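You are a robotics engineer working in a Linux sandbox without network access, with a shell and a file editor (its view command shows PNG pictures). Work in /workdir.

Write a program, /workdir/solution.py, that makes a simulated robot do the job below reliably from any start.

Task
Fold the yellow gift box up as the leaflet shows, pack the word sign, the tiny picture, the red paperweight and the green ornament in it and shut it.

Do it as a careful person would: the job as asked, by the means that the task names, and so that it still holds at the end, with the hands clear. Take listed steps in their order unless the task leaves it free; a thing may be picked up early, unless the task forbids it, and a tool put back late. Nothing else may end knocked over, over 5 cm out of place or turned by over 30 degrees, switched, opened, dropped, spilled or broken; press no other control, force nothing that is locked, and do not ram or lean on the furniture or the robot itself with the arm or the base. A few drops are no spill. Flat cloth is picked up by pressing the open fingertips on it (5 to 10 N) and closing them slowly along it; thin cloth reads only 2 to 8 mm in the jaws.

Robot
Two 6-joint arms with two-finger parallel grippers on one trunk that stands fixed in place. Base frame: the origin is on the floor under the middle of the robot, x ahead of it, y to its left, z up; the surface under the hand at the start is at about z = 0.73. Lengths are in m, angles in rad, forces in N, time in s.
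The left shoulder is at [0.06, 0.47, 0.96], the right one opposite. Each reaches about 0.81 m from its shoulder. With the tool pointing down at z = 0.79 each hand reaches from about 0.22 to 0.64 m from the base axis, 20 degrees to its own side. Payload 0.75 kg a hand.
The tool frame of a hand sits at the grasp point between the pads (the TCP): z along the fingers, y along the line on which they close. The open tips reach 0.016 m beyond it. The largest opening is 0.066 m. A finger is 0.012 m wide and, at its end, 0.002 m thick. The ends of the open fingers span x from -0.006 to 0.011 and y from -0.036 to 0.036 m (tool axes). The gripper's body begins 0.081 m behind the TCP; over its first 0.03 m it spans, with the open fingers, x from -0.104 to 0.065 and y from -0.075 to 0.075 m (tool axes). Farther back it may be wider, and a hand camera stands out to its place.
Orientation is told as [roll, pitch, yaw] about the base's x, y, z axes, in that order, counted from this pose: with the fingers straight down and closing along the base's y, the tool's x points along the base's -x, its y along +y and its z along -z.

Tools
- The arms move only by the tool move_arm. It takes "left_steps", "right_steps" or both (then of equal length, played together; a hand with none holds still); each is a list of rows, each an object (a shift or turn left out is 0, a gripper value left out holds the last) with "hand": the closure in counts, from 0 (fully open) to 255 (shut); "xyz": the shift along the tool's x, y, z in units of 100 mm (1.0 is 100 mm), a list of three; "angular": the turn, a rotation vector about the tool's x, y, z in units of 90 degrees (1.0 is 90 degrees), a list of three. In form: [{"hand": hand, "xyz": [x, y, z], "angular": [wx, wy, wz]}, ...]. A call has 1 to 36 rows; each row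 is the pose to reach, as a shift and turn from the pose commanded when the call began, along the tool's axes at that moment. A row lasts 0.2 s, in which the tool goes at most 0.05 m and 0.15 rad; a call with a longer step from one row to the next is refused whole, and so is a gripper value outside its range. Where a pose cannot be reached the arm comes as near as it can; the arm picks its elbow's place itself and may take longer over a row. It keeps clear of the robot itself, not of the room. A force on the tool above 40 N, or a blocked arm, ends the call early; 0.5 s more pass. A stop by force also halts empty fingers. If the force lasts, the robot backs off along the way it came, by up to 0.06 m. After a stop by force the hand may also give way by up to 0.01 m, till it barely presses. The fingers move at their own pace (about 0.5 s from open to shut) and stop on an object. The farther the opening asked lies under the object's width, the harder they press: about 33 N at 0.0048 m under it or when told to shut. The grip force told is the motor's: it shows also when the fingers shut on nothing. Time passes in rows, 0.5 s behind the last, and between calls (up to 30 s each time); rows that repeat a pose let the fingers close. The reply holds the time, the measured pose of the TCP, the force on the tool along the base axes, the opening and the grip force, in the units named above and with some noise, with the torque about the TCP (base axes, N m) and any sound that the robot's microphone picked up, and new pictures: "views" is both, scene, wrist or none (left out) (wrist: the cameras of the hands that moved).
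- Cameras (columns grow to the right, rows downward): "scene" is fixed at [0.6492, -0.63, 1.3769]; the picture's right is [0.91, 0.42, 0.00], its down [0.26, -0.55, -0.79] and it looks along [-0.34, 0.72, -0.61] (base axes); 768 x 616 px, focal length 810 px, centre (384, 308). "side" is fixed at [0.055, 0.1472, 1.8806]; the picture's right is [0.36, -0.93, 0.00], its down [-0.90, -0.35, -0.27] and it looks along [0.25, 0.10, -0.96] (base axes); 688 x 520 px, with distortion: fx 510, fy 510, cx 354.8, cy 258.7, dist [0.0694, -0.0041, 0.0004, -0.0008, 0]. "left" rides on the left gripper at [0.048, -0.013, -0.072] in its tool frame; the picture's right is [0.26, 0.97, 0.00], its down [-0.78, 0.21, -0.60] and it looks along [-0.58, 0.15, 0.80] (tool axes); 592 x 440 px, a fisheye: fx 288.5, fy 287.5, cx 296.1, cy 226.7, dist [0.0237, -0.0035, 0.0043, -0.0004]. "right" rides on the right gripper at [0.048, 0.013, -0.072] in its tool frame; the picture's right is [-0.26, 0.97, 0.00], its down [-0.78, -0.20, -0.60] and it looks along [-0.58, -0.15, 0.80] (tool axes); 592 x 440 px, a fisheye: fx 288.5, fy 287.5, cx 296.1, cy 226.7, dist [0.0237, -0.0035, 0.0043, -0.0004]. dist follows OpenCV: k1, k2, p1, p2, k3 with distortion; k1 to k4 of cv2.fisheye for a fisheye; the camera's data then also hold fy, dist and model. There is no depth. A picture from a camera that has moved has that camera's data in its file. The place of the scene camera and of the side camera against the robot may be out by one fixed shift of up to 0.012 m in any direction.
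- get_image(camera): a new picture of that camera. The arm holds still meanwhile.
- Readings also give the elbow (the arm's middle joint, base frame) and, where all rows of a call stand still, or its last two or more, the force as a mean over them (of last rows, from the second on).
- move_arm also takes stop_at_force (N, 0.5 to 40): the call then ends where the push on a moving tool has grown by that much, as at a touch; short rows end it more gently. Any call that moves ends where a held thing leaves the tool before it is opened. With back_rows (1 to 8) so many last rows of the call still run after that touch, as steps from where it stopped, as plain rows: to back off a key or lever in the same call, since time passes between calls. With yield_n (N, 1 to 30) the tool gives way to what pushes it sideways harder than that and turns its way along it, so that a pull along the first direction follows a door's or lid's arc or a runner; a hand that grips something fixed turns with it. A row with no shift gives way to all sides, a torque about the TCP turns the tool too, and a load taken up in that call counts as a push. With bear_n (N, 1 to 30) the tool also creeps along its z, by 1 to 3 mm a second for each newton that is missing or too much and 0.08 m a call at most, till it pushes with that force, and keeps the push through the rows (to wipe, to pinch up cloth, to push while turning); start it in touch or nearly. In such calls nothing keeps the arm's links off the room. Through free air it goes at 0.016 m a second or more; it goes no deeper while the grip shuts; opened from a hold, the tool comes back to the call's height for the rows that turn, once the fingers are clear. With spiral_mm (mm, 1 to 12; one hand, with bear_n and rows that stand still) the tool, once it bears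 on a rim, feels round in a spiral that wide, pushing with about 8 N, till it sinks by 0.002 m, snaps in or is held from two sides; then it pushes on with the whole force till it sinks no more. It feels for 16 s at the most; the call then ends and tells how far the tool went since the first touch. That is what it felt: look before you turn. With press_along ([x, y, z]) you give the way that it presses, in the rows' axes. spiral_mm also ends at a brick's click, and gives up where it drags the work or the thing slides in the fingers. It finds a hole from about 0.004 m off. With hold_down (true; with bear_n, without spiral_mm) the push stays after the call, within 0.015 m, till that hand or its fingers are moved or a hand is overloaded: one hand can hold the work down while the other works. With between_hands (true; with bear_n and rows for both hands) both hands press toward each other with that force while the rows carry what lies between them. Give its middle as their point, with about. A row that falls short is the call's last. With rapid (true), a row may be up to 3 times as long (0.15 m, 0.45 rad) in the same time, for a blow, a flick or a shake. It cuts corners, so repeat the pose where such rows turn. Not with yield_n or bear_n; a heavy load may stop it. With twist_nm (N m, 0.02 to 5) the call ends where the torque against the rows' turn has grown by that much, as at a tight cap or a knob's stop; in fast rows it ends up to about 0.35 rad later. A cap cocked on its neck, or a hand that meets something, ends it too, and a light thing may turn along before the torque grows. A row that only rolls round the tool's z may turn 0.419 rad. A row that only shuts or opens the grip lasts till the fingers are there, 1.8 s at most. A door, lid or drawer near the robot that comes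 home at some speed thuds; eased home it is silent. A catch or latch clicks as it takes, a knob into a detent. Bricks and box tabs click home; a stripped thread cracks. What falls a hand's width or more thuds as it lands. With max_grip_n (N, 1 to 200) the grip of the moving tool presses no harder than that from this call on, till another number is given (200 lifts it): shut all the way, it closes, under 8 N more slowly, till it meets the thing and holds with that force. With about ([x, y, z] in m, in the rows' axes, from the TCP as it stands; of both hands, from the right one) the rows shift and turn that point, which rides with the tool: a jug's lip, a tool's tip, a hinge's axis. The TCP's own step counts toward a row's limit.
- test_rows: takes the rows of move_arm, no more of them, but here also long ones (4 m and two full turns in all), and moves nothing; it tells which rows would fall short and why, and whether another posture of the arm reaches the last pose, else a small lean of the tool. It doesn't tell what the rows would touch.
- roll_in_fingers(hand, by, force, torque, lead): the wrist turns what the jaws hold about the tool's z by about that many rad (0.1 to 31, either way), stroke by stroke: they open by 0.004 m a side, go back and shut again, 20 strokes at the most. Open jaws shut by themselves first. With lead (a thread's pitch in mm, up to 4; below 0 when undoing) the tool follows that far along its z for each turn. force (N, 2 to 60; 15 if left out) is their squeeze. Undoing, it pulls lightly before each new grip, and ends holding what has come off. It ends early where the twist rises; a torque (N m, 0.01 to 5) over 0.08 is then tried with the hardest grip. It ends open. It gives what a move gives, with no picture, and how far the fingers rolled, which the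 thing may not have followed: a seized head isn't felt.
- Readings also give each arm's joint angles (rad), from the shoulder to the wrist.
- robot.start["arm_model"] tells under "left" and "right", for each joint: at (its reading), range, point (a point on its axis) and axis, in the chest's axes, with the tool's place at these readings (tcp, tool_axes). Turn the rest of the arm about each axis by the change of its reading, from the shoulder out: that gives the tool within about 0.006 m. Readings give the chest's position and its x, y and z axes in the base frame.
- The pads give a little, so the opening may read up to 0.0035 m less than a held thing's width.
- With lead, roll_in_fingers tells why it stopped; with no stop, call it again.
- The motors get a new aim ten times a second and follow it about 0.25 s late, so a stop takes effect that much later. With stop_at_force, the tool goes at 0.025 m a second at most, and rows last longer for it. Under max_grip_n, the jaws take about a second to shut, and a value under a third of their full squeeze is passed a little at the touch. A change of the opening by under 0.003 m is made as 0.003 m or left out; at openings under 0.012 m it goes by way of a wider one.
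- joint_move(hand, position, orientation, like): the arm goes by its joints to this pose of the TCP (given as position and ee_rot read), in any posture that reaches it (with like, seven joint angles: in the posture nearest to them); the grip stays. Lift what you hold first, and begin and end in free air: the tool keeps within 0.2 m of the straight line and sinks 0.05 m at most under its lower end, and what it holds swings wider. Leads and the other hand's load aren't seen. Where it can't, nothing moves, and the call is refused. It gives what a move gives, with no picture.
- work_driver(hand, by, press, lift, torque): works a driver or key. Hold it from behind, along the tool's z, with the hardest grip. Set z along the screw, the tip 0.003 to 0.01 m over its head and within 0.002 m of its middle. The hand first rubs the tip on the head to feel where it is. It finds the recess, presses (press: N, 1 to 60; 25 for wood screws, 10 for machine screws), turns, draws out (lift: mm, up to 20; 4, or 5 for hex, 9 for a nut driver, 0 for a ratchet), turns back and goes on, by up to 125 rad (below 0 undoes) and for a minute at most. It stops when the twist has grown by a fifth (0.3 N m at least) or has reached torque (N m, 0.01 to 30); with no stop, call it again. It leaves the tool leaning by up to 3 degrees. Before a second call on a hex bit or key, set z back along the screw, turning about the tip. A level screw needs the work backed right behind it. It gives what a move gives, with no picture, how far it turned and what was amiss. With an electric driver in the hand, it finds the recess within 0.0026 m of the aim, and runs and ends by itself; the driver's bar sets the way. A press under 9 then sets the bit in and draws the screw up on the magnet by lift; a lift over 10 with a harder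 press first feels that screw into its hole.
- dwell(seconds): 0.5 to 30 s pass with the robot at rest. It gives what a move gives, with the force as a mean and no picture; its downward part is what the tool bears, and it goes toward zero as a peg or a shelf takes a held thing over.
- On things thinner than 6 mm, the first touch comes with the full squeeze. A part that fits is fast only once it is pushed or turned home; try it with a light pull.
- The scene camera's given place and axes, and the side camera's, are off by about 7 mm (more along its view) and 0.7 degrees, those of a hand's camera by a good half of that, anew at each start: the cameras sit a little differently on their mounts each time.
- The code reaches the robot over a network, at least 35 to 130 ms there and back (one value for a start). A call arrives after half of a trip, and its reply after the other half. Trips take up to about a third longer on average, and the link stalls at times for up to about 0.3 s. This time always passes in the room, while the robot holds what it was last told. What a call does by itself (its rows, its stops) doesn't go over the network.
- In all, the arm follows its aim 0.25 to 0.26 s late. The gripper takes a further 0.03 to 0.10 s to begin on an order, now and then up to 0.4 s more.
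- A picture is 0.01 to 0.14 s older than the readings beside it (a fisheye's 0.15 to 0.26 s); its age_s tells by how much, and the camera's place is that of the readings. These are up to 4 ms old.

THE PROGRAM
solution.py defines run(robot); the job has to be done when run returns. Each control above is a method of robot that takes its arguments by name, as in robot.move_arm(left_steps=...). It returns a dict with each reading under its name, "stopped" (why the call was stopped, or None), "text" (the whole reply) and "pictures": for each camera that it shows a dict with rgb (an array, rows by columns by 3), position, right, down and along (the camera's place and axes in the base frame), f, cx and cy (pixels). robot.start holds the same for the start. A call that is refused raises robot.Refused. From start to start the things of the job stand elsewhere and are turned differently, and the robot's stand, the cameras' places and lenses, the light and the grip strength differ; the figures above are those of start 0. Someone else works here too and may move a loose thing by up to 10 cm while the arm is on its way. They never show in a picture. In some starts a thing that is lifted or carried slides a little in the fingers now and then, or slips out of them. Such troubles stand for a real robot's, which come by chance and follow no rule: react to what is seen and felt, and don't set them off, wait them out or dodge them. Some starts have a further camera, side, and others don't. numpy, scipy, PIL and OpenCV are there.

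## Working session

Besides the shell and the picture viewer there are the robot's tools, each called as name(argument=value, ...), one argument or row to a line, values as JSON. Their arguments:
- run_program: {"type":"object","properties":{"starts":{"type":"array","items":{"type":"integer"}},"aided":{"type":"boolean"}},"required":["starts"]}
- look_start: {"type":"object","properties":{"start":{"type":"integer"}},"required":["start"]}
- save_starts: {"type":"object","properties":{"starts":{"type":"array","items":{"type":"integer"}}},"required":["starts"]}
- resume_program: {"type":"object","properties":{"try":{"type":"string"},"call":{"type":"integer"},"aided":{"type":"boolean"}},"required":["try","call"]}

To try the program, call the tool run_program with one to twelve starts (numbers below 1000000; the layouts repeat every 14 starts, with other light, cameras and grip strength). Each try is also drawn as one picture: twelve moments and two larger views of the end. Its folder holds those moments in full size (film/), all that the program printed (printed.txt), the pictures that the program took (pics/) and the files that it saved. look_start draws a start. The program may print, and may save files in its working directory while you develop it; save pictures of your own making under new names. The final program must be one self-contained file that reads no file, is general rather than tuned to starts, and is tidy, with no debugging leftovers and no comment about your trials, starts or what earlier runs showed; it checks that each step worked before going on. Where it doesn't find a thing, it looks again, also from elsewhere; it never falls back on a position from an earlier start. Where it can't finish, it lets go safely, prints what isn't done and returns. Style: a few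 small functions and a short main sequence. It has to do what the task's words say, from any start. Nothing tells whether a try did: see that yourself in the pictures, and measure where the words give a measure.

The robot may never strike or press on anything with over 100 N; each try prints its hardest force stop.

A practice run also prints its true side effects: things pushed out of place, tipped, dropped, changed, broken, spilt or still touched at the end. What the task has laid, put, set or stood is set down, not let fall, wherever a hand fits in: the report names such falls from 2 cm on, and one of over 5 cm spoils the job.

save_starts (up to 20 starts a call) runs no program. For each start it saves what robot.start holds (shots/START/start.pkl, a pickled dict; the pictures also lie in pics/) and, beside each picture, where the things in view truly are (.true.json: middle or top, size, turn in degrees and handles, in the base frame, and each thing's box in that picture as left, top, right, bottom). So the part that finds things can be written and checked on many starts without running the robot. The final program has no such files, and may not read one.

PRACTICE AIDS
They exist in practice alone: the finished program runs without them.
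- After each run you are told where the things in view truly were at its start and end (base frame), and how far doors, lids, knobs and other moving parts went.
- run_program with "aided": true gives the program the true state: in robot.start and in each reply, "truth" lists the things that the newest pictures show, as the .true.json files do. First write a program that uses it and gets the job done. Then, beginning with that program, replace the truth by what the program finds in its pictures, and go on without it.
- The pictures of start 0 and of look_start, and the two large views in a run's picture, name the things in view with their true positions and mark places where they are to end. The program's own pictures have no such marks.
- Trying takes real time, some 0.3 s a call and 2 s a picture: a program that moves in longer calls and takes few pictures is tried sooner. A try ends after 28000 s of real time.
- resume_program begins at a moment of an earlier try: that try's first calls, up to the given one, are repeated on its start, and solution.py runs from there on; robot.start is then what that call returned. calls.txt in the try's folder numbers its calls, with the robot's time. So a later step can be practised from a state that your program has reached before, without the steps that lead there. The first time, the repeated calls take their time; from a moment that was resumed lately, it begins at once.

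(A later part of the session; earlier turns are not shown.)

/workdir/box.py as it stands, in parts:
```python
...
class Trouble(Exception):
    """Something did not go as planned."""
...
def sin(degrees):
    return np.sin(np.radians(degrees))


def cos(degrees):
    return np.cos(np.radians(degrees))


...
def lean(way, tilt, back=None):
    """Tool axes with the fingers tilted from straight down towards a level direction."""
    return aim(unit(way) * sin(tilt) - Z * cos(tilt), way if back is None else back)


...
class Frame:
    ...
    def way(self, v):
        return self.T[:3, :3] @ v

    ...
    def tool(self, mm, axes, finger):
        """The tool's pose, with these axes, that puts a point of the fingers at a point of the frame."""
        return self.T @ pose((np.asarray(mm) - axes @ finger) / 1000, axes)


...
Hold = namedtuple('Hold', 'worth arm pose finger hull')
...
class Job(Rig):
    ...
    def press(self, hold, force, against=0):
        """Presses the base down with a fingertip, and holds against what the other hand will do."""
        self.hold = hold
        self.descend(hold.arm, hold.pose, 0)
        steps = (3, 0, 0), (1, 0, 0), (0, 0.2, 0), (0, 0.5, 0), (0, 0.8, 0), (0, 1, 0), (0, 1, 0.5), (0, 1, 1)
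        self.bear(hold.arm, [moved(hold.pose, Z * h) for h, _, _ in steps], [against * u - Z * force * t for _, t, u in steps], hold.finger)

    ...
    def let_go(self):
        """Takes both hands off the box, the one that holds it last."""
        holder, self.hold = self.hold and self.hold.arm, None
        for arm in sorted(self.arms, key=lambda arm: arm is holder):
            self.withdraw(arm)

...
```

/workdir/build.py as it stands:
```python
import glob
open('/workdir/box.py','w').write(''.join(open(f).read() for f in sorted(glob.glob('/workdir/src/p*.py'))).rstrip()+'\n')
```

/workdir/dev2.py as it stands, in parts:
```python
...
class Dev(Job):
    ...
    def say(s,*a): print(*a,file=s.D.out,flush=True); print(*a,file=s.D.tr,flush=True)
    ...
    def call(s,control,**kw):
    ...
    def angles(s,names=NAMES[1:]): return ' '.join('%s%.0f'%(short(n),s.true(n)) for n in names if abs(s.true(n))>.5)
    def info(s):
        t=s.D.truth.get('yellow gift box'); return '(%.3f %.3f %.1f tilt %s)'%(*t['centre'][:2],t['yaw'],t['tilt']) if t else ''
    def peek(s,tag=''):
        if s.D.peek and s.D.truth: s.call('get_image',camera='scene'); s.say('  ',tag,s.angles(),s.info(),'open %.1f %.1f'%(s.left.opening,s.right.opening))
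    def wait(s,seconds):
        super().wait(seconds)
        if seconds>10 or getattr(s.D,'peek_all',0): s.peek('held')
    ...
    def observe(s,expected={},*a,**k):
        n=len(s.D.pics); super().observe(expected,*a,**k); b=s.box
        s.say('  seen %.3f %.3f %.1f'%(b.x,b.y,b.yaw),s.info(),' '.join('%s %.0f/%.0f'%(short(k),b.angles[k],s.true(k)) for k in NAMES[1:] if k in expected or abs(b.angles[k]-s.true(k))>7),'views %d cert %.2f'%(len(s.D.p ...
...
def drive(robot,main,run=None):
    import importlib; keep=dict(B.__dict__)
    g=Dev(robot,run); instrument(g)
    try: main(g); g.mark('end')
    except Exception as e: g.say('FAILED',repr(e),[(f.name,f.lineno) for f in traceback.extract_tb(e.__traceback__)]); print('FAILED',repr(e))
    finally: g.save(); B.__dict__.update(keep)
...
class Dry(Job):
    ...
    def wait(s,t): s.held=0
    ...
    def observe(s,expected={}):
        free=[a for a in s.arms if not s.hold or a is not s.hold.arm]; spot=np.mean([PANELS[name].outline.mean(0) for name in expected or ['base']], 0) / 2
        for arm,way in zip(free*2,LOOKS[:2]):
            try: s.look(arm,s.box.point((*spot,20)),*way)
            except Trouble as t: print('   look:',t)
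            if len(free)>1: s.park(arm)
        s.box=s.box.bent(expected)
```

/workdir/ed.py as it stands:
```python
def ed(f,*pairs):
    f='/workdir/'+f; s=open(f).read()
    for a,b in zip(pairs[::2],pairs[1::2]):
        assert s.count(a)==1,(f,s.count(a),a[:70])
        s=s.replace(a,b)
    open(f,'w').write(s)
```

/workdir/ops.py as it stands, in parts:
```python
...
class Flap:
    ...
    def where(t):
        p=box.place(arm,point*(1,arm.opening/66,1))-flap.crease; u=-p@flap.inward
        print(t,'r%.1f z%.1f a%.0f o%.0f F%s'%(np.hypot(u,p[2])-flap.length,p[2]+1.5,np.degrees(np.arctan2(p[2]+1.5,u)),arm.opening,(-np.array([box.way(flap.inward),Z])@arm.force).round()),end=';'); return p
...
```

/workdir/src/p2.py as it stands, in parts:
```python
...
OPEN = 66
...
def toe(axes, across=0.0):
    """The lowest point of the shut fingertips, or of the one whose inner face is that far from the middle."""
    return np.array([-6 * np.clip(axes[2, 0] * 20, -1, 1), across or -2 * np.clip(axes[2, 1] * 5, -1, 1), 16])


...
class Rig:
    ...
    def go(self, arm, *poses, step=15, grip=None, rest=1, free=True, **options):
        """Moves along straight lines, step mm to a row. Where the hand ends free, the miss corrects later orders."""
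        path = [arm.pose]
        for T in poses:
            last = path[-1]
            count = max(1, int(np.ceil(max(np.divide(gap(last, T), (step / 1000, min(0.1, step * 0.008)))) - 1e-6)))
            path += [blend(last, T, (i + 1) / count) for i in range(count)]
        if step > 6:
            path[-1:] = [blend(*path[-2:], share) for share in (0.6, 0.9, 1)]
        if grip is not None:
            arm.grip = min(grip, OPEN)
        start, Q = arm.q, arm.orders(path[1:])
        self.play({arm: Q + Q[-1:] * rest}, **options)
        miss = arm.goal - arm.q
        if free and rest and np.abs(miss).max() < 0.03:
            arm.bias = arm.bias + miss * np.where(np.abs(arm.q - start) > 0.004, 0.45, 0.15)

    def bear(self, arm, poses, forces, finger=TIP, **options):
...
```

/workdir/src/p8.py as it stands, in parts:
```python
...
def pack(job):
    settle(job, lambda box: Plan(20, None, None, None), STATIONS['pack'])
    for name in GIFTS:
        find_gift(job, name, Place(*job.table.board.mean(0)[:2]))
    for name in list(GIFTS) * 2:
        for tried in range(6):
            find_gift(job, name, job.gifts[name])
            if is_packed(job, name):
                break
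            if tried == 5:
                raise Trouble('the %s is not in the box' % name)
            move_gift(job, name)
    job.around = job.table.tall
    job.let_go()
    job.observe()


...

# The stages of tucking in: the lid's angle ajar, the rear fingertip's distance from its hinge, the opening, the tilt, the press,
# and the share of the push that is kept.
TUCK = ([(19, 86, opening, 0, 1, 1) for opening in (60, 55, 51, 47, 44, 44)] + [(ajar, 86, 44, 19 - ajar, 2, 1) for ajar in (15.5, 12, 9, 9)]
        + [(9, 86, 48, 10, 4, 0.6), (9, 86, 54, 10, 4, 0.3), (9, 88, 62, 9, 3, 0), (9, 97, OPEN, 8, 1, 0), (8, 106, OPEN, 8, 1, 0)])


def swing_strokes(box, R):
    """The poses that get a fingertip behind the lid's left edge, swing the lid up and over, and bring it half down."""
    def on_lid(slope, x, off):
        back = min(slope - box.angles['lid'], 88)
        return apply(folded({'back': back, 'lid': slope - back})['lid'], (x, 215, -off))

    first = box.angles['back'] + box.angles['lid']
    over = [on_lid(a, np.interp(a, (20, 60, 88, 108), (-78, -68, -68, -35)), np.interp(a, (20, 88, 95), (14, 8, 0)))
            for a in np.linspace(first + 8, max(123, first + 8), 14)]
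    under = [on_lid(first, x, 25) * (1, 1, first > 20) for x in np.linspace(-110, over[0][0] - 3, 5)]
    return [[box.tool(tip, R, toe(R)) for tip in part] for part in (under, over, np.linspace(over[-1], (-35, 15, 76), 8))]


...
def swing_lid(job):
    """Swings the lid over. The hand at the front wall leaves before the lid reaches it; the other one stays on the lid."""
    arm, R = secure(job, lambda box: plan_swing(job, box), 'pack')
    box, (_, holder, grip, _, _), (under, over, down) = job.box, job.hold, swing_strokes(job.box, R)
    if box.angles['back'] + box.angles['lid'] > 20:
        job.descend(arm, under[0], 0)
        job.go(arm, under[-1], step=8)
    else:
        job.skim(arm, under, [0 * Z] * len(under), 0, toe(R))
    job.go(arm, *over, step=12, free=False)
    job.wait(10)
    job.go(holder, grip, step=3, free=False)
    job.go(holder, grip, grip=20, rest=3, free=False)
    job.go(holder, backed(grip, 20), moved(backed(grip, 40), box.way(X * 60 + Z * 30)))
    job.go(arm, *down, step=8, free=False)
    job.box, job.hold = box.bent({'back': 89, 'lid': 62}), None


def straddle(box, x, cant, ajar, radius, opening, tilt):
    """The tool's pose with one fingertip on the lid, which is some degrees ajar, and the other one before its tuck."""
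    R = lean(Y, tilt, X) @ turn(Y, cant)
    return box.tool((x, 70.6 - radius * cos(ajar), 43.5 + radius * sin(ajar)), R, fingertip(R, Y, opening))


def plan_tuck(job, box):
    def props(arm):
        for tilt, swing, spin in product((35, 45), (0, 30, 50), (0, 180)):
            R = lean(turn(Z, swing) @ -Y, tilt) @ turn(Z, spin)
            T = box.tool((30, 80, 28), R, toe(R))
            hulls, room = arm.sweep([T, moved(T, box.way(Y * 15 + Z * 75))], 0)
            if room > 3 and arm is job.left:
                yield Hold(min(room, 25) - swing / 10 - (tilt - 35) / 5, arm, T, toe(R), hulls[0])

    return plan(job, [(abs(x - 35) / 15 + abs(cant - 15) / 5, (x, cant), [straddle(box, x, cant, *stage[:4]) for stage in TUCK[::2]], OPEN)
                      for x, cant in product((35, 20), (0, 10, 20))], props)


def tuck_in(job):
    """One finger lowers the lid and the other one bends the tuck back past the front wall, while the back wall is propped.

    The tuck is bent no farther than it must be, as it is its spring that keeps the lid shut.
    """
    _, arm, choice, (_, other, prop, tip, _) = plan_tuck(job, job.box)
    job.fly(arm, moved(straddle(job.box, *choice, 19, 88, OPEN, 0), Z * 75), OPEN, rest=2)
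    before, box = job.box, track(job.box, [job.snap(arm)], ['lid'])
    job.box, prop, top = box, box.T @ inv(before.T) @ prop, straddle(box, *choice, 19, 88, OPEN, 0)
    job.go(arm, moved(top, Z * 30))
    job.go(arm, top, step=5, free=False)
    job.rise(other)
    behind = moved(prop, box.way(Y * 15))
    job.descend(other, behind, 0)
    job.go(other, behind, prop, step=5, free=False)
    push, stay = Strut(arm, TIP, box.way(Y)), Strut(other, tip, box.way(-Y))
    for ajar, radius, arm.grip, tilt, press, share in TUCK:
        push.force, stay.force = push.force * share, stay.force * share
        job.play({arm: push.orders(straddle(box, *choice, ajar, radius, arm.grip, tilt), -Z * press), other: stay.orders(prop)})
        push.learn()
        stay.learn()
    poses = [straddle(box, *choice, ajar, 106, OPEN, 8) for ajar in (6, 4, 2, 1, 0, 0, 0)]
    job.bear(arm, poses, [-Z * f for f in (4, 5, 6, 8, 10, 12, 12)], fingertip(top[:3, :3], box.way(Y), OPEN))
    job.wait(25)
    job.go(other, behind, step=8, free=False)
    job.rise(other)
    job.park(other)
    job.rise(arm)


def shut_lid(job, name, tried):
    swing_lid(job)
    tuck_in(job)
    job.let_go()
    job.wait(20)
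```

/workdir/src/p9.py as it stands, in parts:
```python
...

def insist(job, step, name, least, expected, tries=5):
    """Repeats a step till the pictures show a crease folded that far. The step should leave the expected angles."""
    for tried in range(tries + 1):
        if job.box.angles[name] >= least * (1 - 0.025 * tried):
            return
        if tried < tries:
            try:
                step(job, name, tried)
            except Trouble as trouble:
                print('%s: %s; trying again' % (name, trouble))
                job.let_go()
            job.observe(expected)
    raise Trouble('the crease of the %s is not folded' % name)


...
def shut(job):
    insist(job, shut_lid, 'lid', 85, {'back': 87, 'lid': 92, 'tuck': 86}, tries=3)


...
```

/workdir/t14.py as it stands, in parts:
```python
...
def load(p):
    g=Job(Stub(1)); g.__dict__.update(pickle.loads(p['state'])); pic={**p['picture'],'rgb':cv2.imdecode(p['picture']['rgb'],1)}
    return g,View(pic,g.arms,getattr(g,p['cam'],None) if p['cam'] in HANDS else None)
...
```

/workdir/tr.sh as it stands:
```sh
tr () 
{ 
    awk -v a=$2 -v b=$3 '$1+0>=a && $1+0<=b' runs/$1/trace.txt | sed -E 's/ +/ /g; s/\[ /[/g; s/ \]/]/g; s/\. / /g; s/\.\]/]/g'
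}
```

```bash
cd /workdir; cat runs/087_start5/log.txt | cut -c1-150 | sed 's/ LW98 RW103//'; . ./tr.sh; tr 087_start5 984 1060 | grep -E "^[0-9]+ [lr] " | cut -c1-130
```

```text
restored 68 2718.4 2718.4 seen
== shut_lid lid: call 974, 2718 s, real 0 (moves 0 pics 0)
== swing_lid : call 974, 2718 s, real 0 (moves 0 pics 0)
== carry : call 974, 2718 s, real 1 (moves 0 pics 0)
  seen 0.315 0.083 -42.1 (0.316 0.085 -41.0 tilt 0) LBE 101/90 RBE 98/91 views 2 cert 0.78 call 989
  settle 27 left [ 0.5 -0.5 -0.7]x-1 hold [ 52. -67.] [-0.6  0.  -0.8]
  seen 0.313 0.084 -41.8 (0.316 0.086 -41.0 tilt 0) BW 53/51 LID 50/51 LBE 101/90 RBE 98/91 views 2 cert 0.83 call 999
== tuck_in : call 1009, 2826 s, real 112 (moves 100 pics 4)
1021 BW88 LID78 TK70 (0.310 0.072 -39.0 tilt 0)
1023 BW88 LID75 TK70 (0.310 0.071 -39.0 tilt 0)
1025 BW88 LID76 TK74 (0.310 0.071 -39.0 tilt 0)
1027 BW85 LID78 TK84 (0.310 0.071 -39.0 tilt 0)
1029 BW85 LID78 TK94 (0.310 0.071 -39.0 tilt 0)
1031 BW85 LID78 TK94 (0.310 0.071 -39.0 tilt 0)
1033 BW86 LID82 TK97 (0.310 0.071 -39.0 tilt 0)
1035 BW86 LID86 TK97 (0.310 0.071 -39.0 tilt 0)
1037 BW87 LID88 TK97 (0.310 0.071 -39.0 tilt 0)
1039 BW87 LID87 TK100 (0.310 0.071 -38.0 tilt 0)
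1041 BW90 LID85 TK95 (0.309 0.070 -38.0 tilt 0)
1043 BW88 LID86 TK92 (0.306 0.067 -38.0 tilt 0)
1045 BW86 LID87 TK89 (0.298 0.059 -39.0 tilt 0)
1047 BW86 LID87 TK89 (0.289 0.050 -43.0 tilt 0)
1049 BW86 LID87 TK89 (0.288 0.048 -43.0 tilt 0)
   held FW91 WT79 IW100 BW86 LID87 TK90 LS92 LFE90 LBE90 LW98 RS92 RFE90 RBE90 RW103 (0.288 0.050 -43.0 tilt 0) open 0.0 65.5
   held FW89 WT79 IW100 BW86 LID88 TK89 LS92 LFE90 LBE90 LW98 RS92 RFE90 RBE90 RW103 (0.287 0.048 -44.0 tilt 0) open 0.0 65.5
  seen 0.283 0.046 -44.1 (0.287 0.048 -44.0 tilt 0) BW 85/86 LID 88/88 TK 50/89 LBE 101/90 RBE 98/90 views 2 cert 0.81 call 1069
   end FW89 WT79 IW100 BW86 LID88 TK89 LS92 LFE90 LBE90 LW98 RS92 RFE90 RBE90 RW103 (0.287 0.048 -44.0 tilt 0) open 66.0 65.5
== end: call 1070, 2959 s, real 303 (moves 243 pics 33)
984 r r26 [37.1 -102.4 144] [89.9 -62.9 143.6] F [1 -9 1] o 66.0 g 0.1 miss [1.5 -0.7 -1]
986 r r25 [221.3 -266.7 235] [265.8 -315.4 234.9] F [2 10 0] o 66.0 g 0.1 miss [0.4 1.3 0.9]
987 l r32 [-51.5 86.7 241.1] [-93.6 35.9 241.3] F [-8 0 -2] o 66.0 g 0.0 miss [1.9 -0.7 -0.5]
989 l r31 [-180.1 178.8 235.5] [-136.3 129.4 235.4] F [8 1 1] o 66.0 g 0.1 miss [0.1 0.6 1.5]
990 r r14 [95.7 -44.5 88.9] [95.4 -90.5 88.9] F [0 -11 3] o 46.0 g 0.0 miss [0.5 -0.5 -0.4]
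991 r r7 [64.6 -47.1 41.9] [64.6 -93.1 42.2] F [1 -12 3] o 46.0 g 0.0 miss [1.1 -2.9 -2.2]
992 r r4 [55.2 -41.9 31.6] [55.1 -87.9 31.5] F [0 -2 2] o 46.0 g 0.0 miss [0.3 2.1 -0.5]
993 r r3 [52.1 -43.9 27.4] [52 -89.9 27.3] F [-0 2 3] o 46.0 g 0.1 miss [0 0.2 -0.5]
994 r r6 [51.9 -62.7 27.2] [51.9 -71.2 27.1] F [0 -8 2] o 8.5 g 33.2 miss [-0.1 0 -0.7]
995 r r4 [52 -63 26.9] [52 -71.5 26.9] F [1 -5 14] o 8.5 g 32.3 miss [-0.1 -0.2 -0.9]
996 l r15 [-109 74.7 143.3] [-93 10.6 142.9] F [1 -0 5] o 66.0 g 0.0 miss [-1.1 0.5 -1.7]
998 l r24 [-65.2 144 242] [-99.2 87.5 242.1] F [1 0 4] o 66.0 g 0.1 miss [0.6 -1 0.4]
1000 l r15 [-105.4 96.9 222.1] F [8 2 -1] o 0.0 g 23.4 miss [1.3 3.1 1.5]
1001 l r7 [-105 96 165.8] F [1 1 3] o 0.0 g 22.5 miss [1.6 2.2 0.1]
1002 l r5 [-107.2 94.7 150.8] F [1 2 4] o 0.0 g 23.4 miss [-0.4 1 0.1]
1003 l r13 [-36.6 95.4 143.4] F [-7 -1 2] o 0.0 g 23.1 miss [-1.8 1.6 -2.2]
1004 l r20 [-32.3 24.7 131.1] F [2 0 3] o 0.0 g 23.3 miss [-0.5 1.7 -1.2]
1006 r r2 [51.8 -61.8 28.2] [51.7 -70.3 28.2] F [-1 -4 0] o 8.5 g 33.0 miss [-1.6 0.6 0.3]
1007 r r6 [51.3 -58.1 28] [51.3 -77.6 28.1] F [-0 4 1] o 19.5 g 0.0 miss [-1.9 -1.1 0.1]
1008 r r11 [134.8 -57.5 91.5] [134.8 -77 91.4] F [0 2 -7] o 19.5 g 0.1 miss [-1.5 -0.4 0.8]
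1009 l r11 [-22 23.6 95.3] F [-6 5 22] o 0.0 g 22.4 miss [9.1 11.1 14.6]
1010 r r11 [35.1 -13.3 146.7] [35.1 -79.1 146.8] F [2 -8 0] o 65.8 g 0.1 miss [0.1 -0.6 -0.4]
1012 r r7 [32.8 -3.6 119] [32.6 -69.6 116.3] F [-1 7 13] o 66.0 g 1.1 miss [-2.1 8.3 15.4]
1013 r r11 [36.7 -16.9 65.9] [36.6 -82.7 66.9] F [0 1 4] o 65.8 g 0.1 miss [1.6 -3.9 -5.8]
1014 l r1 [-35.6 26.7 79.6] F [1 0 2] o 0.0 g 23.7 miss [-0.2 0.1 -0.1]
1015 l r7 [-37.2 26.9 148.1] F [1 -1 -7] o 0.0 g 23.1 miss [-1.7 0.3 -1.6]
1016 l r36 [28.6 89.7 106.7] F [-12 -1 2] o 0.0 g 23.8 miss [-1.4 -1 -0.6]
1017 l r7 [30.2 91.2 52.1] F [-9 -2 4] o 0.0 g 23.5 miss [0.1 0.5 -0.2]
1018 l r4 [30.3 91.4 37.6] F [-9 -1 4] o 0.0 g 23.5 miss [0.1 0.7 0.3]
1019 l r6 [29.1 79.4 31.2] F [12 4 -7] o 0.0 g 23.3 miss [-0.9 3.6 -1]
1020 l r3 [29 78.5 31.5] F [10 3 -7] o 0.0 g 23.2 miss [-0.9 2.7 -0.7]
1020 r r3 [35.7 -16.3 63.7] [36 -75.9 65.3] F [3 -15 2] o 59.7 g 0.1 miss [0.8 -5 -7]
1022 l r3 [29.1 77.2 32.1] F [12 4 -6] o 0.0 g 22.8 miss [-0.9 1.4 -0.1]
1022 r r3 [39.2 -11.8 66.4] [39.1 -66.3 66.9] F [2 -15 1] o 54.5 g 0.1 miss [4 -0.7 -4.8]
1024 l r3 [28.8 77.2 32.3] F [12 5 -7] o 0.0 g 22.9 miss [-1.3 1.4 0.1]
1024 r r3 [39.5 -12.2 66.5] [39.3 -63.2 66.9] F [2 -16 4] o 51.0 g 0.8 miss [4.3 -1.4 -4.8]
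1026 l r3 [29 78.8 32.3] F [8 4 -6] o 0.0 g 23.1 miss [-1 3 0.1]
1026 r r3 [39.5 -11.6 67.1] [39.3 -58.9 67.4] F [3 -18 3] o 47.3 g 1.6 miss [4.3 -0.9 -4.2]
1028 l r3 [29.1 79.2 32.5] F [8 5 -6] o 0.0 g 23.3 miss [-1 3.4 0.3]
1028 r r3 [39.4 -11.6 66.7] [39.3 -56.3 67.2] F [3 -20 4] o 44.7 g 1.5 miss [4.2 -1.1 -4.5]
1030 l r3 [29.6 79.5 32.3] F [11 7 -6] o 0.0 g 23.0 miss [-0.5 3.7 0.1]
1030 r r3 [39.5 -11.4 66.9] [39.4 -56.1 67.4] F [2 -19 3] o 44.7 g 1.8 miss [4.3 -0.8 -4.3]
1032 l r3 [29 79.5 32.7] F [1 4 -5] o 0.0 g 22.7 miss [-1.2 3.7 0.4]
1032 r r3 [40.6 -12.8 61.2] [40.3 -57.4 58.8] F [-4 13 -4] o 44.7 g 1.9 miss [5.4 -0.7 -5.1]
1034 l r3 [29.1 79.2 33] F [3 6 -5] o 0.0 g 23.2 miss [-1 3.4 0.7]
1034 r r3 [41.1 -13.8 54.8] [40.9 -58.5 49.8] F [-1 11 -4] o 45.0 g 2.9 miss [5.8 -0.6 -6.3]
1036 l r3 [30.4 78.6 33.6] F [10 9 -6] o 0.0 g 23.0 miss [0.2 2.9 1.3]
1036 r r3 [41.5 -15.3 50.6] [41.1 -59.7 43.5] F [-4 11 -4] o 45.0 g 2.3 miss [6.2 -1.3 -6]
1038 l r3 [30.4 78.3 34.1] F [6 8 -6] o 0.0 g 23.2 miss [0.2 2.6 1.8]
1038 r r3 [41.6 -15.2 50.4] [41.3 -59.7 42.9] F [-3 10 -4] o 45.2 g 3.2 miss [6.3 -1.3 -6.5]
1040 l r3 [28.7 74.5 35.3] F [3 4 -3] o 0.0 g 23.0 miss [-1.4 -1.2 2.9]
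1040 r r3 [40.8 -15.5 49.5] [40.9 -63.6 41.3] F [-3 13 -3] o 48.8 g 1.5 miss [5.7 -1.5 -7.3]
1042 l r3 [27.5 72.4 34.6] F [-4 -0 -2] o 0.0 g 23.2 miss [-2.4 -3.3 2.3]
1042 r r3 [40.7 -15.5 50.7] [40.3 -68.5 41.9] F [-1 12 -3] o 53.7 g 0.2 miss [5.4 -1 -6]
1044 l r3 [28.5 74.6 34.8] F [6 1 -4] o 0.0 g 23.4 miss [-1.5 -1.1 2.5]
1044 r r3 [38.3 -20.4 51] [38 -81.3 42.6] F [-2 12 -3] o 61.5 g 0.0 miss [3.1 -3.6 -5.5]
1046 l r3 [28.4 74.6 35] F [7 1 -4] o 0.0 g 23.7 miss [-1.5 -1.1 2.7]
1046 r r3 [35.4 -31.3 50.8] [35.3 -96.4 43.2] F [-2 14 -5] o 65.5 g 0.0 miss [0.2 -5.6 -7]
1048 l r3 [28.5 74.7 35.1] F [7 1 -4] o 0.0 g 22.9 miss [-1.5 -1 2.8]
1048 r r3 [35.5 -39.5 51.5] [35.1 -104.8 43.5] F [-2 15 -4] o 65.8 g 0.5 miss [0.2 -4.9 -6.1]
1050 r r8 [36 -38.2 49.9] [35.3 -103.6 41.4] F [3 -4 36] o 66.0 g 1.0 miss [0.7 -2.7 6.8]
1053 l r6 [28.1 90.3 32.4] F [-11 -3 4] o 0.0 g 23.0 miss [-1.9 -0.5 0.2]
1054 l r1 [27.7 91.3 32] F [-3 -1 2] o 0.0 g 23.2 miss [-0.3 1 -0.4]
1055 l r7 [26.5 91 101.5] F [0 -0 -7] o 0.0 g 22.8 miss [-1.5 0.7 -0.9]
1056 l r23 [-149.8 168.4 236.2] F [9 1 0] o 0.0 g 23.1 miss [2.8 -2 2.2]
1057 r r1 [35.6 -37.4 50.1] [34.5 -102.7 41.7] F [1 -3 12] o 65.8 g 1.2 miss [-0.1 -0.6 0.2]
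1058 r r7 [35.9 -41.6 113.7] [35.3 -106.7 106.4] F [-1 3 -6] o 65.5 g 0.0 miss [0.3 -4.4 -5.5]
1059 r r5 [36.6 -42.1 114] [35.8 -107.2 106.8] F [-2 4 -3] o 65.5 g 0.0 miss [0.5 -0.5 0.4]
1060 r r8 [47.4 -50.8 178] [46.9 -116 171.7] F [-0 1 -6] o 65.5 g 0.1 miss [-0.3 -1.3 -3.7]
```

View /workdir/runs/087_start5/film.png

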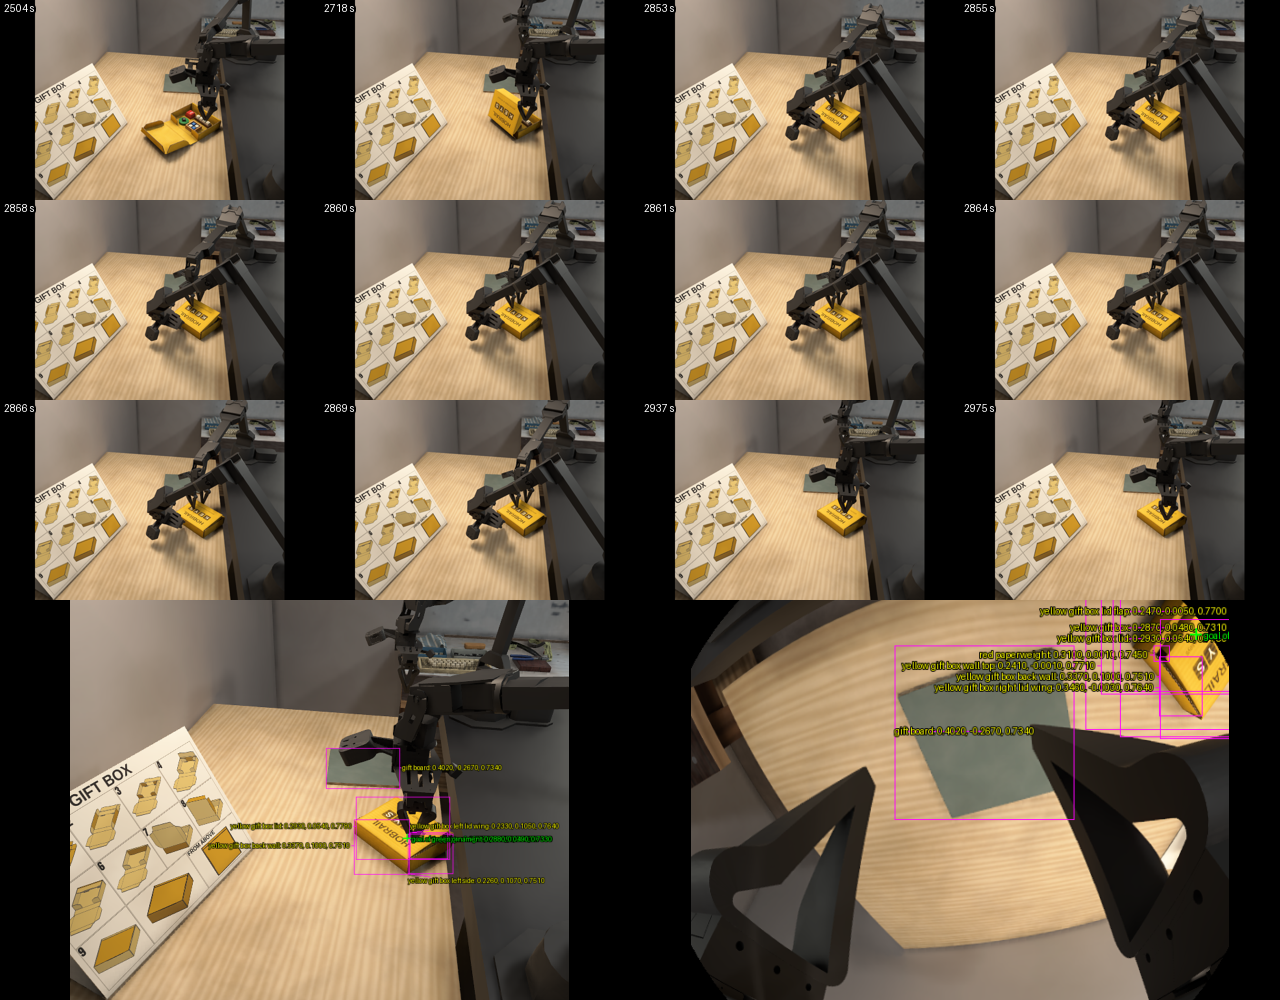

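```bash
cd /workdir; python3 - <<'E'
from ed import ed
ed('src/p8.py','''# The stages of tucking in: the lid's angle ajar, the rear fingertip's distance from its hinge, the opening, the tilt, the press,
# and the share of the push that is kept.
TUCK = ([(19, 86, opening, 0, 1, 1) for opening in (60, 55, 51, 47, 44, 44)] + [(ajar, 86, 44, 19 - ajar, 2, 1) for ajar in (15.5, 12, 9, 9)]
        + [(9, 86, 48, 10, 4, 0.6), (9, 86, 54, 10, 4, 0.3), (9, 88, 62, 9, 3, 0), (9, 97, OPEN, 8, 1, 0), (8, 106, OPEN, 8, 1, 0)])
''','''# The stages of tucking in: the lid's angle ajar, the opening, the tilt, the press, and the share of the push that is kept.
TUCK = ([(19, opening, 0, 1, 1) for opening in (60, 55, 51, 47, 44, 44)] + [(ajar, 44, 19 - ajar, 2, 1) for ajar in (15.5, 12, 9, 9)]
        + [(9, 48, 9, 3, 0.6), (9, 54, 7, 3, 0.3), (9, 60, 3, 3, 0), (8, 60, -4, 3, 0)])
''',"(x, 215, -off))","(x, np.interp(box.angles['lid'], (15, 45), (215, 177)), -off))",
'''def straddle(box, x, cant, ajar, radius, opening, tilt):''','''def straddle(box, x, cant, ajar, opening, tilt):''',
"70.6 - radius * cos(ajar), 43.5 + radius * sin(ajar)","70.6 - 86 * cos(ajar), 43.5 + 86 * sin(ajar)",
"*stage[:4]) for stage in TUCK[::2]]","*stage[:3]) for stage in TUCK[::-2]]",
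"straddle(job.box, *choice, 19, 88, OPEN, 0)","straddle(job.box, *choice, 19, OPEN, 0)",
"straddle(box, *choice, 19, 88, OPEN, 0)","straddle(box, *choice, 19, OPEN, 0)",
"for ajar, radius, arm.grip, tilt","for ajar, arm.grip, tilt","*choice, ajar, radius, arm.grip, tilt","*choice, ajar, arm.grip, tilt",
"*choice, ajar, 106, OPEN, 8)","*choice, ajar, 60, -4)","box.way(Y), OPEN))\n    job.wait(25)","box.way(Y), 60))\n    job.wait(25)",
'''def shut_lid(job, name, tried):
    swing_lid(job)
    tuck_in(job)
''','''def lid_ajar(box):
    return 180 - box.angles['back'] - box.angles['lid']


def shut_lid(job, name, tried):
    """Shuts the lid, or only presses it home if its tuck is already in."""
    if lid_ajar(job.box) < 12:
        R = lean(Y, 15)
        job.press(Hold(0, job.right, job.box.tool((10, -42, 42), R, toe(R)), toe(R), None), 14)
        job.wait(25)
    else:
        swing_lid(job)
        tuck_in(job)
''')
ed('src/p9.py','''def insist(job, step, name, least, expected, tries=5):
    """Repeats a step till the pictures show a crease folded that far. The step should leave the expected angles."""
    for tried in range(tries + 1):
        if job.box.angles[name] >= least * (1 - 0.025 * tried):
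            return
        if tried < tries:
            try:
                step(job, name, tried)
            except Trouble as trouble:
                print('%s: %s; trying again' % (name, trouble))
                job.let_go()
            job.observe(expected)
    raise Trouble('the crease of the %s is not folded' % name)
''','''def attempt(job, step, name, tried, expected):
    """Does a step, which should leave the expected angles, and looks what came of it."""
    try:
        step(job, name, tried)
    except Trouble as trouble:
        print('%s: %s' % (name, trouble))
        job.let_go()
    job.observe(expected)


def insist(job, step, name, least, expected):
    """Repeats a step till the pictures show a crease folded that far."""
    tried = 0
    while job.box.angles[name] < least * (1 - 0.025 * min(tried, 5)):
        if tried == 7:
            raise Trouble('the crease of the %s is not folded' % name)
        attempt(job, step, name, tried, expected)
        tried += 1
''','''    insist(job, shut_lid, 'lid', 85, {'back': 87, 'lid': 92, 'tuck': 86}, tries=3)
''','''    for tried in range(6):
        attempt(job, shut_lid, 'lid', tried, {'back': 87, 'lid': 92, 'tuck': 86})
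        if lid_ajar(job.box) < 3:
            return
    raise Trouble('the lid does not stay shut')
''')
ed('src/p2.py','''        miss = arm.goal - arm.q
        if free and rest and np.abs(miss).max() < 0.03:
            arm.bias = arm.bias + miss * np.where(np.abs(arm.q - start) > 0.004, 0.45, 0.15)
''','''        if free and rest:
            arm.bias = arm.bias + np.clip(arm.goal - arm.q, -0.007, 0.007) * np.where(np.abs(arm.q - start) > 0.004, 0.45, 0.15)
''')
E
python3 build.py; cat > solution.py <<'E'
import sys; sys.path.insert(0,'/workdir')
from dev2 import *
def main(job):
    Dev.play,old=(lambda s,o,**k:(old(s,o,**k),len(o)>1 and (s.call('get_image',camera='scene'),s.say(s.D.n,s.angles(('back','lid','tuck')),s.info())))),Dev.play
    try: B.shut(job)
    finally: Dev.play=old
    job.peek('end')
def run(robot): drive(robot,main,'086_start5' if robot.start['time']>2600 else '079_start5')
E
```

```text
(no output)
```

resume_program(
  try="runs/079_start5",
  call=843,
  aided=true,
)

```text
start 5: the program ran to its end; ended at 2723 s after 94 calls; force stops 0; side effects: none; picture: runs/088_start5/film.png
truly, at the start (base frame, m): yellow gift box middle [0.329, -0.023, 0.731], turned -89.0 degrees; word sign middle [0.449, -0.223, 0.75], turned -79.0 degrees; yellow gift box inside top [0.331, -0.023, 0.733], turned -89.0 degrees; tiny picture middle [0.452, -0.325, 0.748], turned -93.0 degrees; red paperweight middle [0.349, -0.226, 0.751], turned -71.0 degrees; green ornament middle [0.357, -0.321, 0.75], turned -105.0 degrees; yellow gift box back wall middle [0.419, -0.021, 0.731], turned to -0.0 degrees (shut 90.0, open 0.0); yellow gift box left side middle [0.326, 0.082, 0.731], turned to 0.0 degrees (shut 90.0, open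 0.0); yellow gift box left back ear middle [0.416, 0.084, 0.731], turned to 0.0 degrees (shut 90.0, open 0.0); yellow gift box front wall middle [0.239, -0.026, 0.731], turned to -0.0 degrees (shut 90.0, open 0.0); yellow gift box left front ear middle [0.235, 0.079, 0.731], turned to 0.0 degrees (shut 90.0, open 0.0); yellow gift box right side middle [0.332, -0.128, 0.731], turned to 0.0 degrees (shut 90.0, open 0.0); yellow gift box wall top middle [0.216, -0.026, 0.731], turned to -0.0 degrees (shut 90.0, open 0.0); yellow gift box right back ear middle [0.421, -0.126, 0.731], turned to 0.0 degrees (shut 90.0, open 0.0); yellow gift box lid middle [0.504, -0.019, 0.731], turned to -0.0 degrees (shut 90.0, open 0.0); yellow gift box inner wall middle [0.193, -0.027, 0.731], turned to -0.0 degrees (shut 90.0, open 0.0)
truly, at the end (base frame, m): yellow gift box middle [0.312, 0.07, 0.731], turned -42.0 degrees; word sign middle [0.276, 0.057, 0.744], turned -43.0 degrees; yellow gift box inside top [0.313, 0.071, 0.733], turned -42.0 degrees; tiny picture middle [0.317, 0.104, 0.742], turned 138.0 degrees; red paperweight middle [0.334, 0.021, 0.745], turned 50.0 degrees; green ornament middle [0.361, 0.07, 0.744], turned 14.0 degrees; gift board middle [0.402, -0.267, 0.734], turned -85.0 degrees; yellow gift box left back ear middle [0.309, 0.161, 0.751], turned to 94.0 degrees (shut 90.0, open 0.0); yellow gift box left lid wing middle [0.256, 0.126, 0.754], turned to 97.5 degrees (shut 90.0, open 0.0); yellow gift box left side middle [0.248, 0.127, 0.751], turned to 89.8 degrees (shut 90.0, open 0.0); yellow gift box back wall middle [0.36, 0.123, 0.751], turned to 87.6 degrees (shut 90.0, open 0.0); yellow gift box lid middle [0.317, 0.075, 0.768], turned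 to 94.3 degrees (shut 90.0, open 0.0); yellow gift box right back ear middle [0.403, 0.077, 0.751], turned to 94.3 degrees (shut 90.0, open 0.0); yellow gift box left front ear middle [0.222, 0.06, 0.751], turned to 89.5 degrees (shut 90.0, open 0.0); yellow gift box wall top middle [0.267, 0.019, 0.771], turned to 79.1 degrees (shut 90.0, open 0.0); yellow gift box lid flap middle [0.273, 0.025, 0.751], turned to 85.3 degrees (shut 90.0, open 0.0)
truly, parts that move: yellow gift box back wall turns from 90 (shut) to 0 (open) degrees: -0 at the start, -0 to 90.9 on the way, 87.6 at the end; yellow gift box left side turns from 90 (shut) to 0 (open) degrees: 0 at the start, 0 to 89.8 on the way, 89.8 at the end; yellow gift box left back ear turns from 90 (shut) to 0 (open) degrees: 0 at the start, 0 to 99.4 on the way, 94 at the end; yellow gift box front wall turns from 90 (shut) to 0 (open) degrees: -0 at the start, -0 to 89.6 on the way, 89.4 at the end; yellow gift box left front ear turns from 90 (shut) to 0 (open) degrees: 0 at the start, 0 to 89.5 on the way, 89.5 at the end; yellow gift box right side turns from 90 (shut) to 0 (open) degrees: 0 at the start, 0 to 90 on the way, 90 at the end; yellow gift box wall top turns from 90 (shut) to 0 (open) degrees: -0 at the start, -0 to 79.2 on the way, 79.1 at the end; yellow gift box right back ear turns from 90 (shut) to 0 (open) degrees: 0 at the start, 0 to 96.4 on the way, 94.3 at the end
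```

```bash
cd /workdir; cat runs/088_start5/log.txt | cut -c1-170 | sed 's/ LW98 RW103//'; . ./tr.sh; tr 088_start5 874 930 | grep -E "^[0-9]+ [lr] " | cut -c1-130
```

```text
restored 63 2509.7 2509.7 swing_lid 
== shut_lid lid: call 843, 2510 s, real 0 (moves 0 pics 0)
== swing_lid : call 843, 2510 s, real 0 (moves 0 pics 0)
  settle 24 left [ 0.4 -0.4 -0.8]x-1 hold [ 52. -67.] [-0.6  0.  -0.8]
  seen 0.312 0.079 -42.7 (0.315 0.082 -42.0 tilt 0) BW 9/8 LID 4/5 RBE 98/86 views 2 cert 0.82 call 853
== tuck_in : call 878, 2590 s, real 89 (moves 80 pics 2)
   !! hands within 8 mm at call 878
   !! hands within 9 mm at call 880
890 BW91 LID69 TK72 (0.318 0.076 -42.0 tilt 0)
892 BW91 LID68 TK72 (0.318 0.076 -42.0 tilt 0)
894 BW91 LID69 TK80 (0.318 0.076 -42.0 tilt 0)
896 BW90 LID69 TK88 (0.317 0.076 -42.0 tilt 0)
898 BW88 LID72 TK95 (0.317 0.076 -42.0 tilt 0)
900 BW88 LID72 TK97 (0.317 0.076 -42.0 tilt 0)
902 BW87 LID77 TK98 (0.317 0.076 -42.0 tilt 0)
904 BW88 LID80 TK100 (0.317 0.076 -42.0 tilt 0)
906 BW89 LID82 TK102 (0.318 0.075 -42.0 tilt 0)
908 BW90 LID82 TK104 (0.317 0.075 -42.0 tilt 0)
910 BW91 LID79 TK100 (0.316 0.074 -41.0 tilt 0)
912 BW90 LID79 TK95 (0.314 0.072 -41.0 tilt 0)
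914 BW89 LID80 TK94 (0.313 0.070 -42.0 tilt 0)
916 BW88 LID83 TK92 (0.312 0.070 -42.0 tilt 0)
   held FW89 WT79 IW100 BW89 LID94 TK86 LS89 LFE90 LBE97 LW98 RS90 RFE90 RBE96 RW103 (0.312 0.070 -42.0 tilt 0) open 0.0 60.5
   held FW89 WT79 IW100 BW88 LID94 TK85 LS90 LFE90 LBE94 LW98 RS90 RFE90 RBE94 RW103 (0.312 0.070 -42.0 tilt 0) open 0.0 66.0
  seen 0.309 0.068 -42.2 (0.312 0.070 -42.0 tilt 0) BW 87/88 LID 94/94 TK 29/85 views 2 cert 0.76 call 936
   end FW89 WT79 IW100 BW88 LID94 TK85 LS90 LFE90 LBE94 LW98 RS90 RFE90 RBE94 RW103 (0.312 0.070 -42.0 tilt 0) open 66.0 66.0
== end: call 937, 2719 s, real 205 (moves 171 pics 21)
875 r r2 [53.6 -62.9 26.8] [53.5 -71.4 26.8] F [2 -8 3] o 8.5 g 32.9 miss [1.9 -0.2 -1.1]
876 r r6 [52.6 -57.5 26.6] [52.4 -77 26.6] F [1 -7 -0] o 19.5 g 0.1 miss [0.9 -0.2 -1.3]
877 r r11 [133.6 -58.3 89.8] [133.5 -77.8 89.8] F [0 3 -6] o 19.5 g 0.1 miss [-1 -0.8 -0.9]
878 l r11 [-30.1 13.9 80.6] F [2 0 6] o 0.0 g 25.1 miss [1 1.9 1.1]
879 r r11 [36.2 -12.2 143.2] [36 -77.7 143.9] F [2 -8 -1] o 65.5 g 0.1 miss [1.1 -1.1 -3]
881 r r6 [33.7 -10.8 102.3] [33.4 -76.3 102.1] F [-1 2 4] o 65.5 g 0.3 miss [-1.4 0.1 0.7]
882 r r8 [33.9 -10.8 73.8] [34.2 -76.3 73.6] F [-1 2 5] o 65.5 g 0.0 miss [-0.9 0.1 2.2]
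883 l r1 [-38 19.3 76.3] F [1 0 3] o 0.0 g 25.3 miss [-0.7 2.2 -1.6]
884 l r7 [-37 18.1 146.3] F [0 -1 -7] o 0.0 g 25.6 miss [0.3 1.1 -1.6]
885 l r29 [28.9 89.9 106.2] F [-11 -2 2] o 0.0 g 25.5 miss [-1.1 -0.9 -1.1]
886 l r7 [29.4 90.9 51.3] F [-7 -1 4] o 0.0 g 24.6 miss [-0.7 0.1 -0.9]
887 l r4 [28.5 90.7 35.5] F [-11 -2 4] o 0.0 g 25.4 miss [-1.6 -0.1 -1.7]
888 l r5 [28 78.7 30.2] F [13 4 -7] o 0.0 g 25.1 miss [-2 2.9 -2]
889 l r3 [28.2 78 30.4] F [13 3 -7] o 0.0 g 25.3 miss [-1.9 2.2 -1.8]
889 r r3 [34.1 -11.7 71.2] [34.3 -71.2 71.4] F [1 -5 2] o 59.5 g 0.0 miss [-0.8 -0.7 -0.2]
891 l r3 [28.3 77.4 30.5] F [12 4 -8] o 0.0 g 25.0 miss [-1.7 1.6 -1.7]
891 r r3 [35.2 -10.3 72.5] [35.4 -65.8 72.4] F [2 -15 2] o 55.5 g 0.2 miss [0.3 0.2 1]
893 l r3 [28 77.3 31] F [4 2 -5] o 0.0 g 25.4 miss [-2.1 1.5 -1.2]
893 r r3 [35 -11.4 71.6] [35.3 -62.4 71.6] F [2 -16 2] o 51.0 g 0.5 miss [0.2 -0.7 0.1]
895 l r3 [28.1 77 31.4] F [3 2 -5] o 0.0 g 25.2 miss [-1.9 1.2 -0.8]
895 r r3 [34.9 -12.5 72] [35.2 -59.8 72.1] F [3 -14 4] o 47.3 g 1.8 miss [0.1 -1.8 0.5]
897 l r3 [28.2 78.9 31.7] F [4 3 -4] o 0.0 g 25.7 miss [-1.8 3.1 -0.5]
897 r r3 [34.9 -11.1 72.4] [35.2 -55.8 72.5] F [4 -19 3] o 44.7 g 1.6 miss [0 -0.7 0.9]
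899 l r3 [28.3 78.9 32] F [2 4 -4] o 0.0 g 24.8 miss [-1.8 3.2 -0.2]
899 r r3 [34.9 -10.6 72.3] [35.2 -55.3 72.4] F [3 -19 4] o 44.7 g 1.8 miss [0 -0.2 0.8]
901 l r3 [28.5 79.2 32.2] F [5 5 -4] o 0.0 g 25.3 miss [-1.6 3.4 0]
901 r r3 [35.3 -12.4 65.4] [35.3 -57.1 62.9] F [-4 15 -3] o 44.7 g 1.5 miss [0.3 -0.4 -1]
903 l r3 [29.5 78.3 32.8] F [5 6 -5] o 0.0 g 25.3 miss [-0.7 2.6 0.5]
903 r r3 [35.8 -14.4 59.7] [35.8 -58.7 54.4] F [-4 14 -3] o 44.7 g 2.0 miss [0.8 -1.1 -1.6]
905 l r3 [29.9 78 33] F [10 7 -5] o 0.0 g 25.3 miss [-0.3 2.3 0.7]
905 r r3 [36.3 -15.2 55.1] [36.4 -59.5 47.5] F [-3 11 -4] o 45.0 g 2.4 miss [1.3 -1.3 -1.8]
907 l r3 [29.3 77.6 33.9] F [-2 5 -2] o 0.0 g 25.3 miss [-0.8 1.9 1.6]
907 r r3 [36.2 -15.2 55.4] [36.4 -59.6 47.7] F [-2 2 -5] o 45.0 g 1.7 miss [1.3 -1.4 -1.5]
909 l r3 [29.3 75.3 34.1] F [5 4 -3] o 0.0 g 25.0 miss [-0.8 -0.4 1.8]
909 r r3 [36.4 -14.6 56.1] [36.6 -62.3 48.7] F [2 -15 3] o 48.3 g 0.7 miss [1.5 -0.3 -0.8]
911 l r3 [28.4 72.7 34] F [2 1 -3] o 0.0 g 25.0 miss [-1.6 -3 1.7]
911 r r3 [36.9 -13.3 57.1] [36.9 -67.4 50.3] F [2 -12 3] o 54.5 g 0.7 miss [1.9 0.7 0.1]
913 l r3 [28.1 73.6 33.8] F [-2 -1 -2] o 0.0 g 25.1 miss [-1.8 -2.1 1.5]
913 r r3 [36.2 -14.3 56.4] [36 -74.7 53.2] F [2 -12 4] o 60.5 g 0.5 miss [1.1 -0.2 -0.6]
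915 l r3 [28.3 73.7 34] F [-1 -1 -2] o 0.0 g 25.6 miss [-1.6 -2 1.7]
915 r r3 [36.2 -14.4 53.9] [36.3 -74.8 58.1] F [3 -14 3] o 60.5 g 0.5 miss [1.2 -0.1 -1.6]
917 r r8 [36.5 -18.3 37.3] [36.5 -78.7 42.1] F [2 -10 11] o 60.5 g 0.5 miss [1.5 -3 -5.9]
920 l r6 [27.5 90.9 30.2] F [-11 -3 5] o 0.0 g 25.1 miss [-2.5 0.1 -2]
921 l r1 [26.7 90.7 29.2] F [-8 -3 4] o 0.0 g 25.8 miss [-0.8 -0.2 -1]
922 l r7 [26 91.5 97.6] F [0 -0 -6] o 0.0 g 25.0 miss [-1.4 0.7 -2.5]
923 l r25 [-160.6 157.6 236.2] F [9 2 0] o 0.0 g 25.7 miss [1.8 -0.2 2.2]
924 r r1 [36.5 -17.7 37.5] [36.7 -78.2 42.4] F [2 -6 5] o 60.7 g 0.4 miss [0.1 0.2 0.3]
925 r r7 [36.3 -17.9 110] [36.9 -78.2 114.8] F [-2 11 -4] o 60.5 g 0.0 miss [0 0.1 2.8]
926 r r5 [36.8 -14.8 111.6] [37.4 -80.6 116.5] F [-1 9 -4] o 66.0 g 0.0 miss [0.5 0.3 1.6]
927 r r8 [48.4 -9.1 181.8] [49 -75 186.6] F [3 -13 -1] o 66.0 g 0.1 miss [0 0.3 3.1]
928 r r17 [217.3 -261.5 234.7] [261.3 -310.6 235] F [1 8 1] o 66.0 g 0.0 miss [-0.1 1.7 0.8]
```

```bash
cd /workdir; export OMP_NUM_THREADS=1; python3 - <<'E'
from ed import ed
ed('src/p8.py',"for opening in (60, 55, 51, 47, 44, 44)] + [(ajar, 44, 19 - ajar, 2, 1) for ajar in (15.5, 12, 9, 9)]","for opening in (60, 54, 49, 45, 41, 41)] + [(ajar, 41, 19 - ajar, 2, 1) for ajar in (15.5, 12, 9, 9)]",
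"[(9, 48, 9, 3, 0.6), (9, 54, 7, 3, 0.3), (9, 60, 3, 3, 0), (8, 60, -4, 3, 0)]","[(9, 46, 9, 3, 0.6), (9, 53, 7, 3, 0.3), (9, 60, 2, 3, 0), (8, OPEN, -6, 3, 0)]",
"*choice, ajar, 60, -4)","*choice, ajar, OPEN, -6)","box.way(Y), 60))\n    job.wait(25)","box.way(Y), OPEN))\n    job.wait(25)",
"(-78, -68, -68, -35)","(-78, -68, -68, -43)","(-35, 15, 76)","(-43, 15, 76)","box.way(X * 60 + Z * 30)","box.way((70, -20, 30))","T = box.tool((30, 80, 28)","T = box.tool((30, 81, 28)")
E
python3 build.py; python3 - <<'E'
from dev2 import *
last=None
for p in pickle.load(open('runs/079_start5/pics.pkl','rb')):
    t=p['truth']; v=tuple(round(t[k]['now']) for k in ('right back ear','left back ear') if k in t)
    if v!=last: print(p['n'],v,end='; ')
    last=v
E
. ./tr.sh; echo; tr 079_start5 812 826 | cut -c1-120
```

```text
3 (0, 0); 161 (1, 0); 213 (1, -74); 222 (1, -42); 243 (-73, -42); 253 (-41, -42); 309 (161, -42); 320 (97, -42); 345 (96, -36); 360 (96, 167); 371 (96, 100); 533 (97, 100); 563 (96, 100); 694 (96, 99); 826 (86, 99); 
812 r r5 [272 -203.7 53.7] [303.1 -234.8 54.8] F [-1 -8 3] o 44.0 g 32.9 miss [0.1 -0.8 -0.9]
813 r r5 [251.5 -155.1 52.7] [289.3 -177.7 54.6] F [-1 -7 2] o 44.0 g 32.7 miss [0 -2.3 -1.6]
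814 r r5 [224.3 -110 51.8] [266.4 -122.6 54.2] F [-1 -10 1] o 44.0 g 33.6 miss [-0 -2 -2.3]
815 r r5 [191.1 -71.6 53] [235 -72.8 55.9] F [0 -11 1] o 44.0 g 32.0 miss [-0.1 -2 -0.9]
816 r r5 [153.4 -41 52.4] [196.1 -30.9 55.4] F [0 -12 2] o 44.0 g 33.1 miss [-0.1 -3 -1.6]
817 r r5 [113 -15.8 52.1] [151.6 5 55.5] F [1 -15 1] o 44.0 g 32.5 miss [0.8 -1.9 -1.8]
818 r r5 [69.2 -0 51.4] [100.7 30.5 55.2] F [3 -16 1] o 44.0 g 32.6 miss [0.3 -2 -2.4]
819 r r5 [23.1 8.1 51.6] [44.8 46.1 55.8] F [3 -12 2] o 44.0 g 32.5 miss [-1.4 -1.7 -2.1]
820 r r5 [24.5 7.8 22.6] [46.2 45.8 27] F [-1 2 4] o 44.0 g 33.1 miss [-0.1 -1.9 -2.1]
821 r r5 [24.7 9.8 4.5] [46.5 47.7 9.1] F [3 -18 4] o 44.0 g 32.9 miss [0.1 -0.1 -1.1]
822 r r5 [21.9 7.8 3.8] [49.1 55.2 10] F [-2 9 5] o 55.0 g 0.2 miss [-0.1 2.6 1.1]
823 r r1 [21.8 8 4.1] [48.7 55.6 10.4] F [5 -18 5] o 55.0 g 0.4 miss [-0.2 0.2 0.3]
824 r r7 [21.4 7.1 81.3] [48 54.8 87.5] F [-0 3 -6] o 55.0 g 0.1 miss [-0.8 -0.6 -2.6]
825 r r14 [15.6 -20.3 103.1] [79.8 -5 103.1] F [-4 16 -3] o 66.0 g 0.0 miss [2.1 0.2 -0.6]
```

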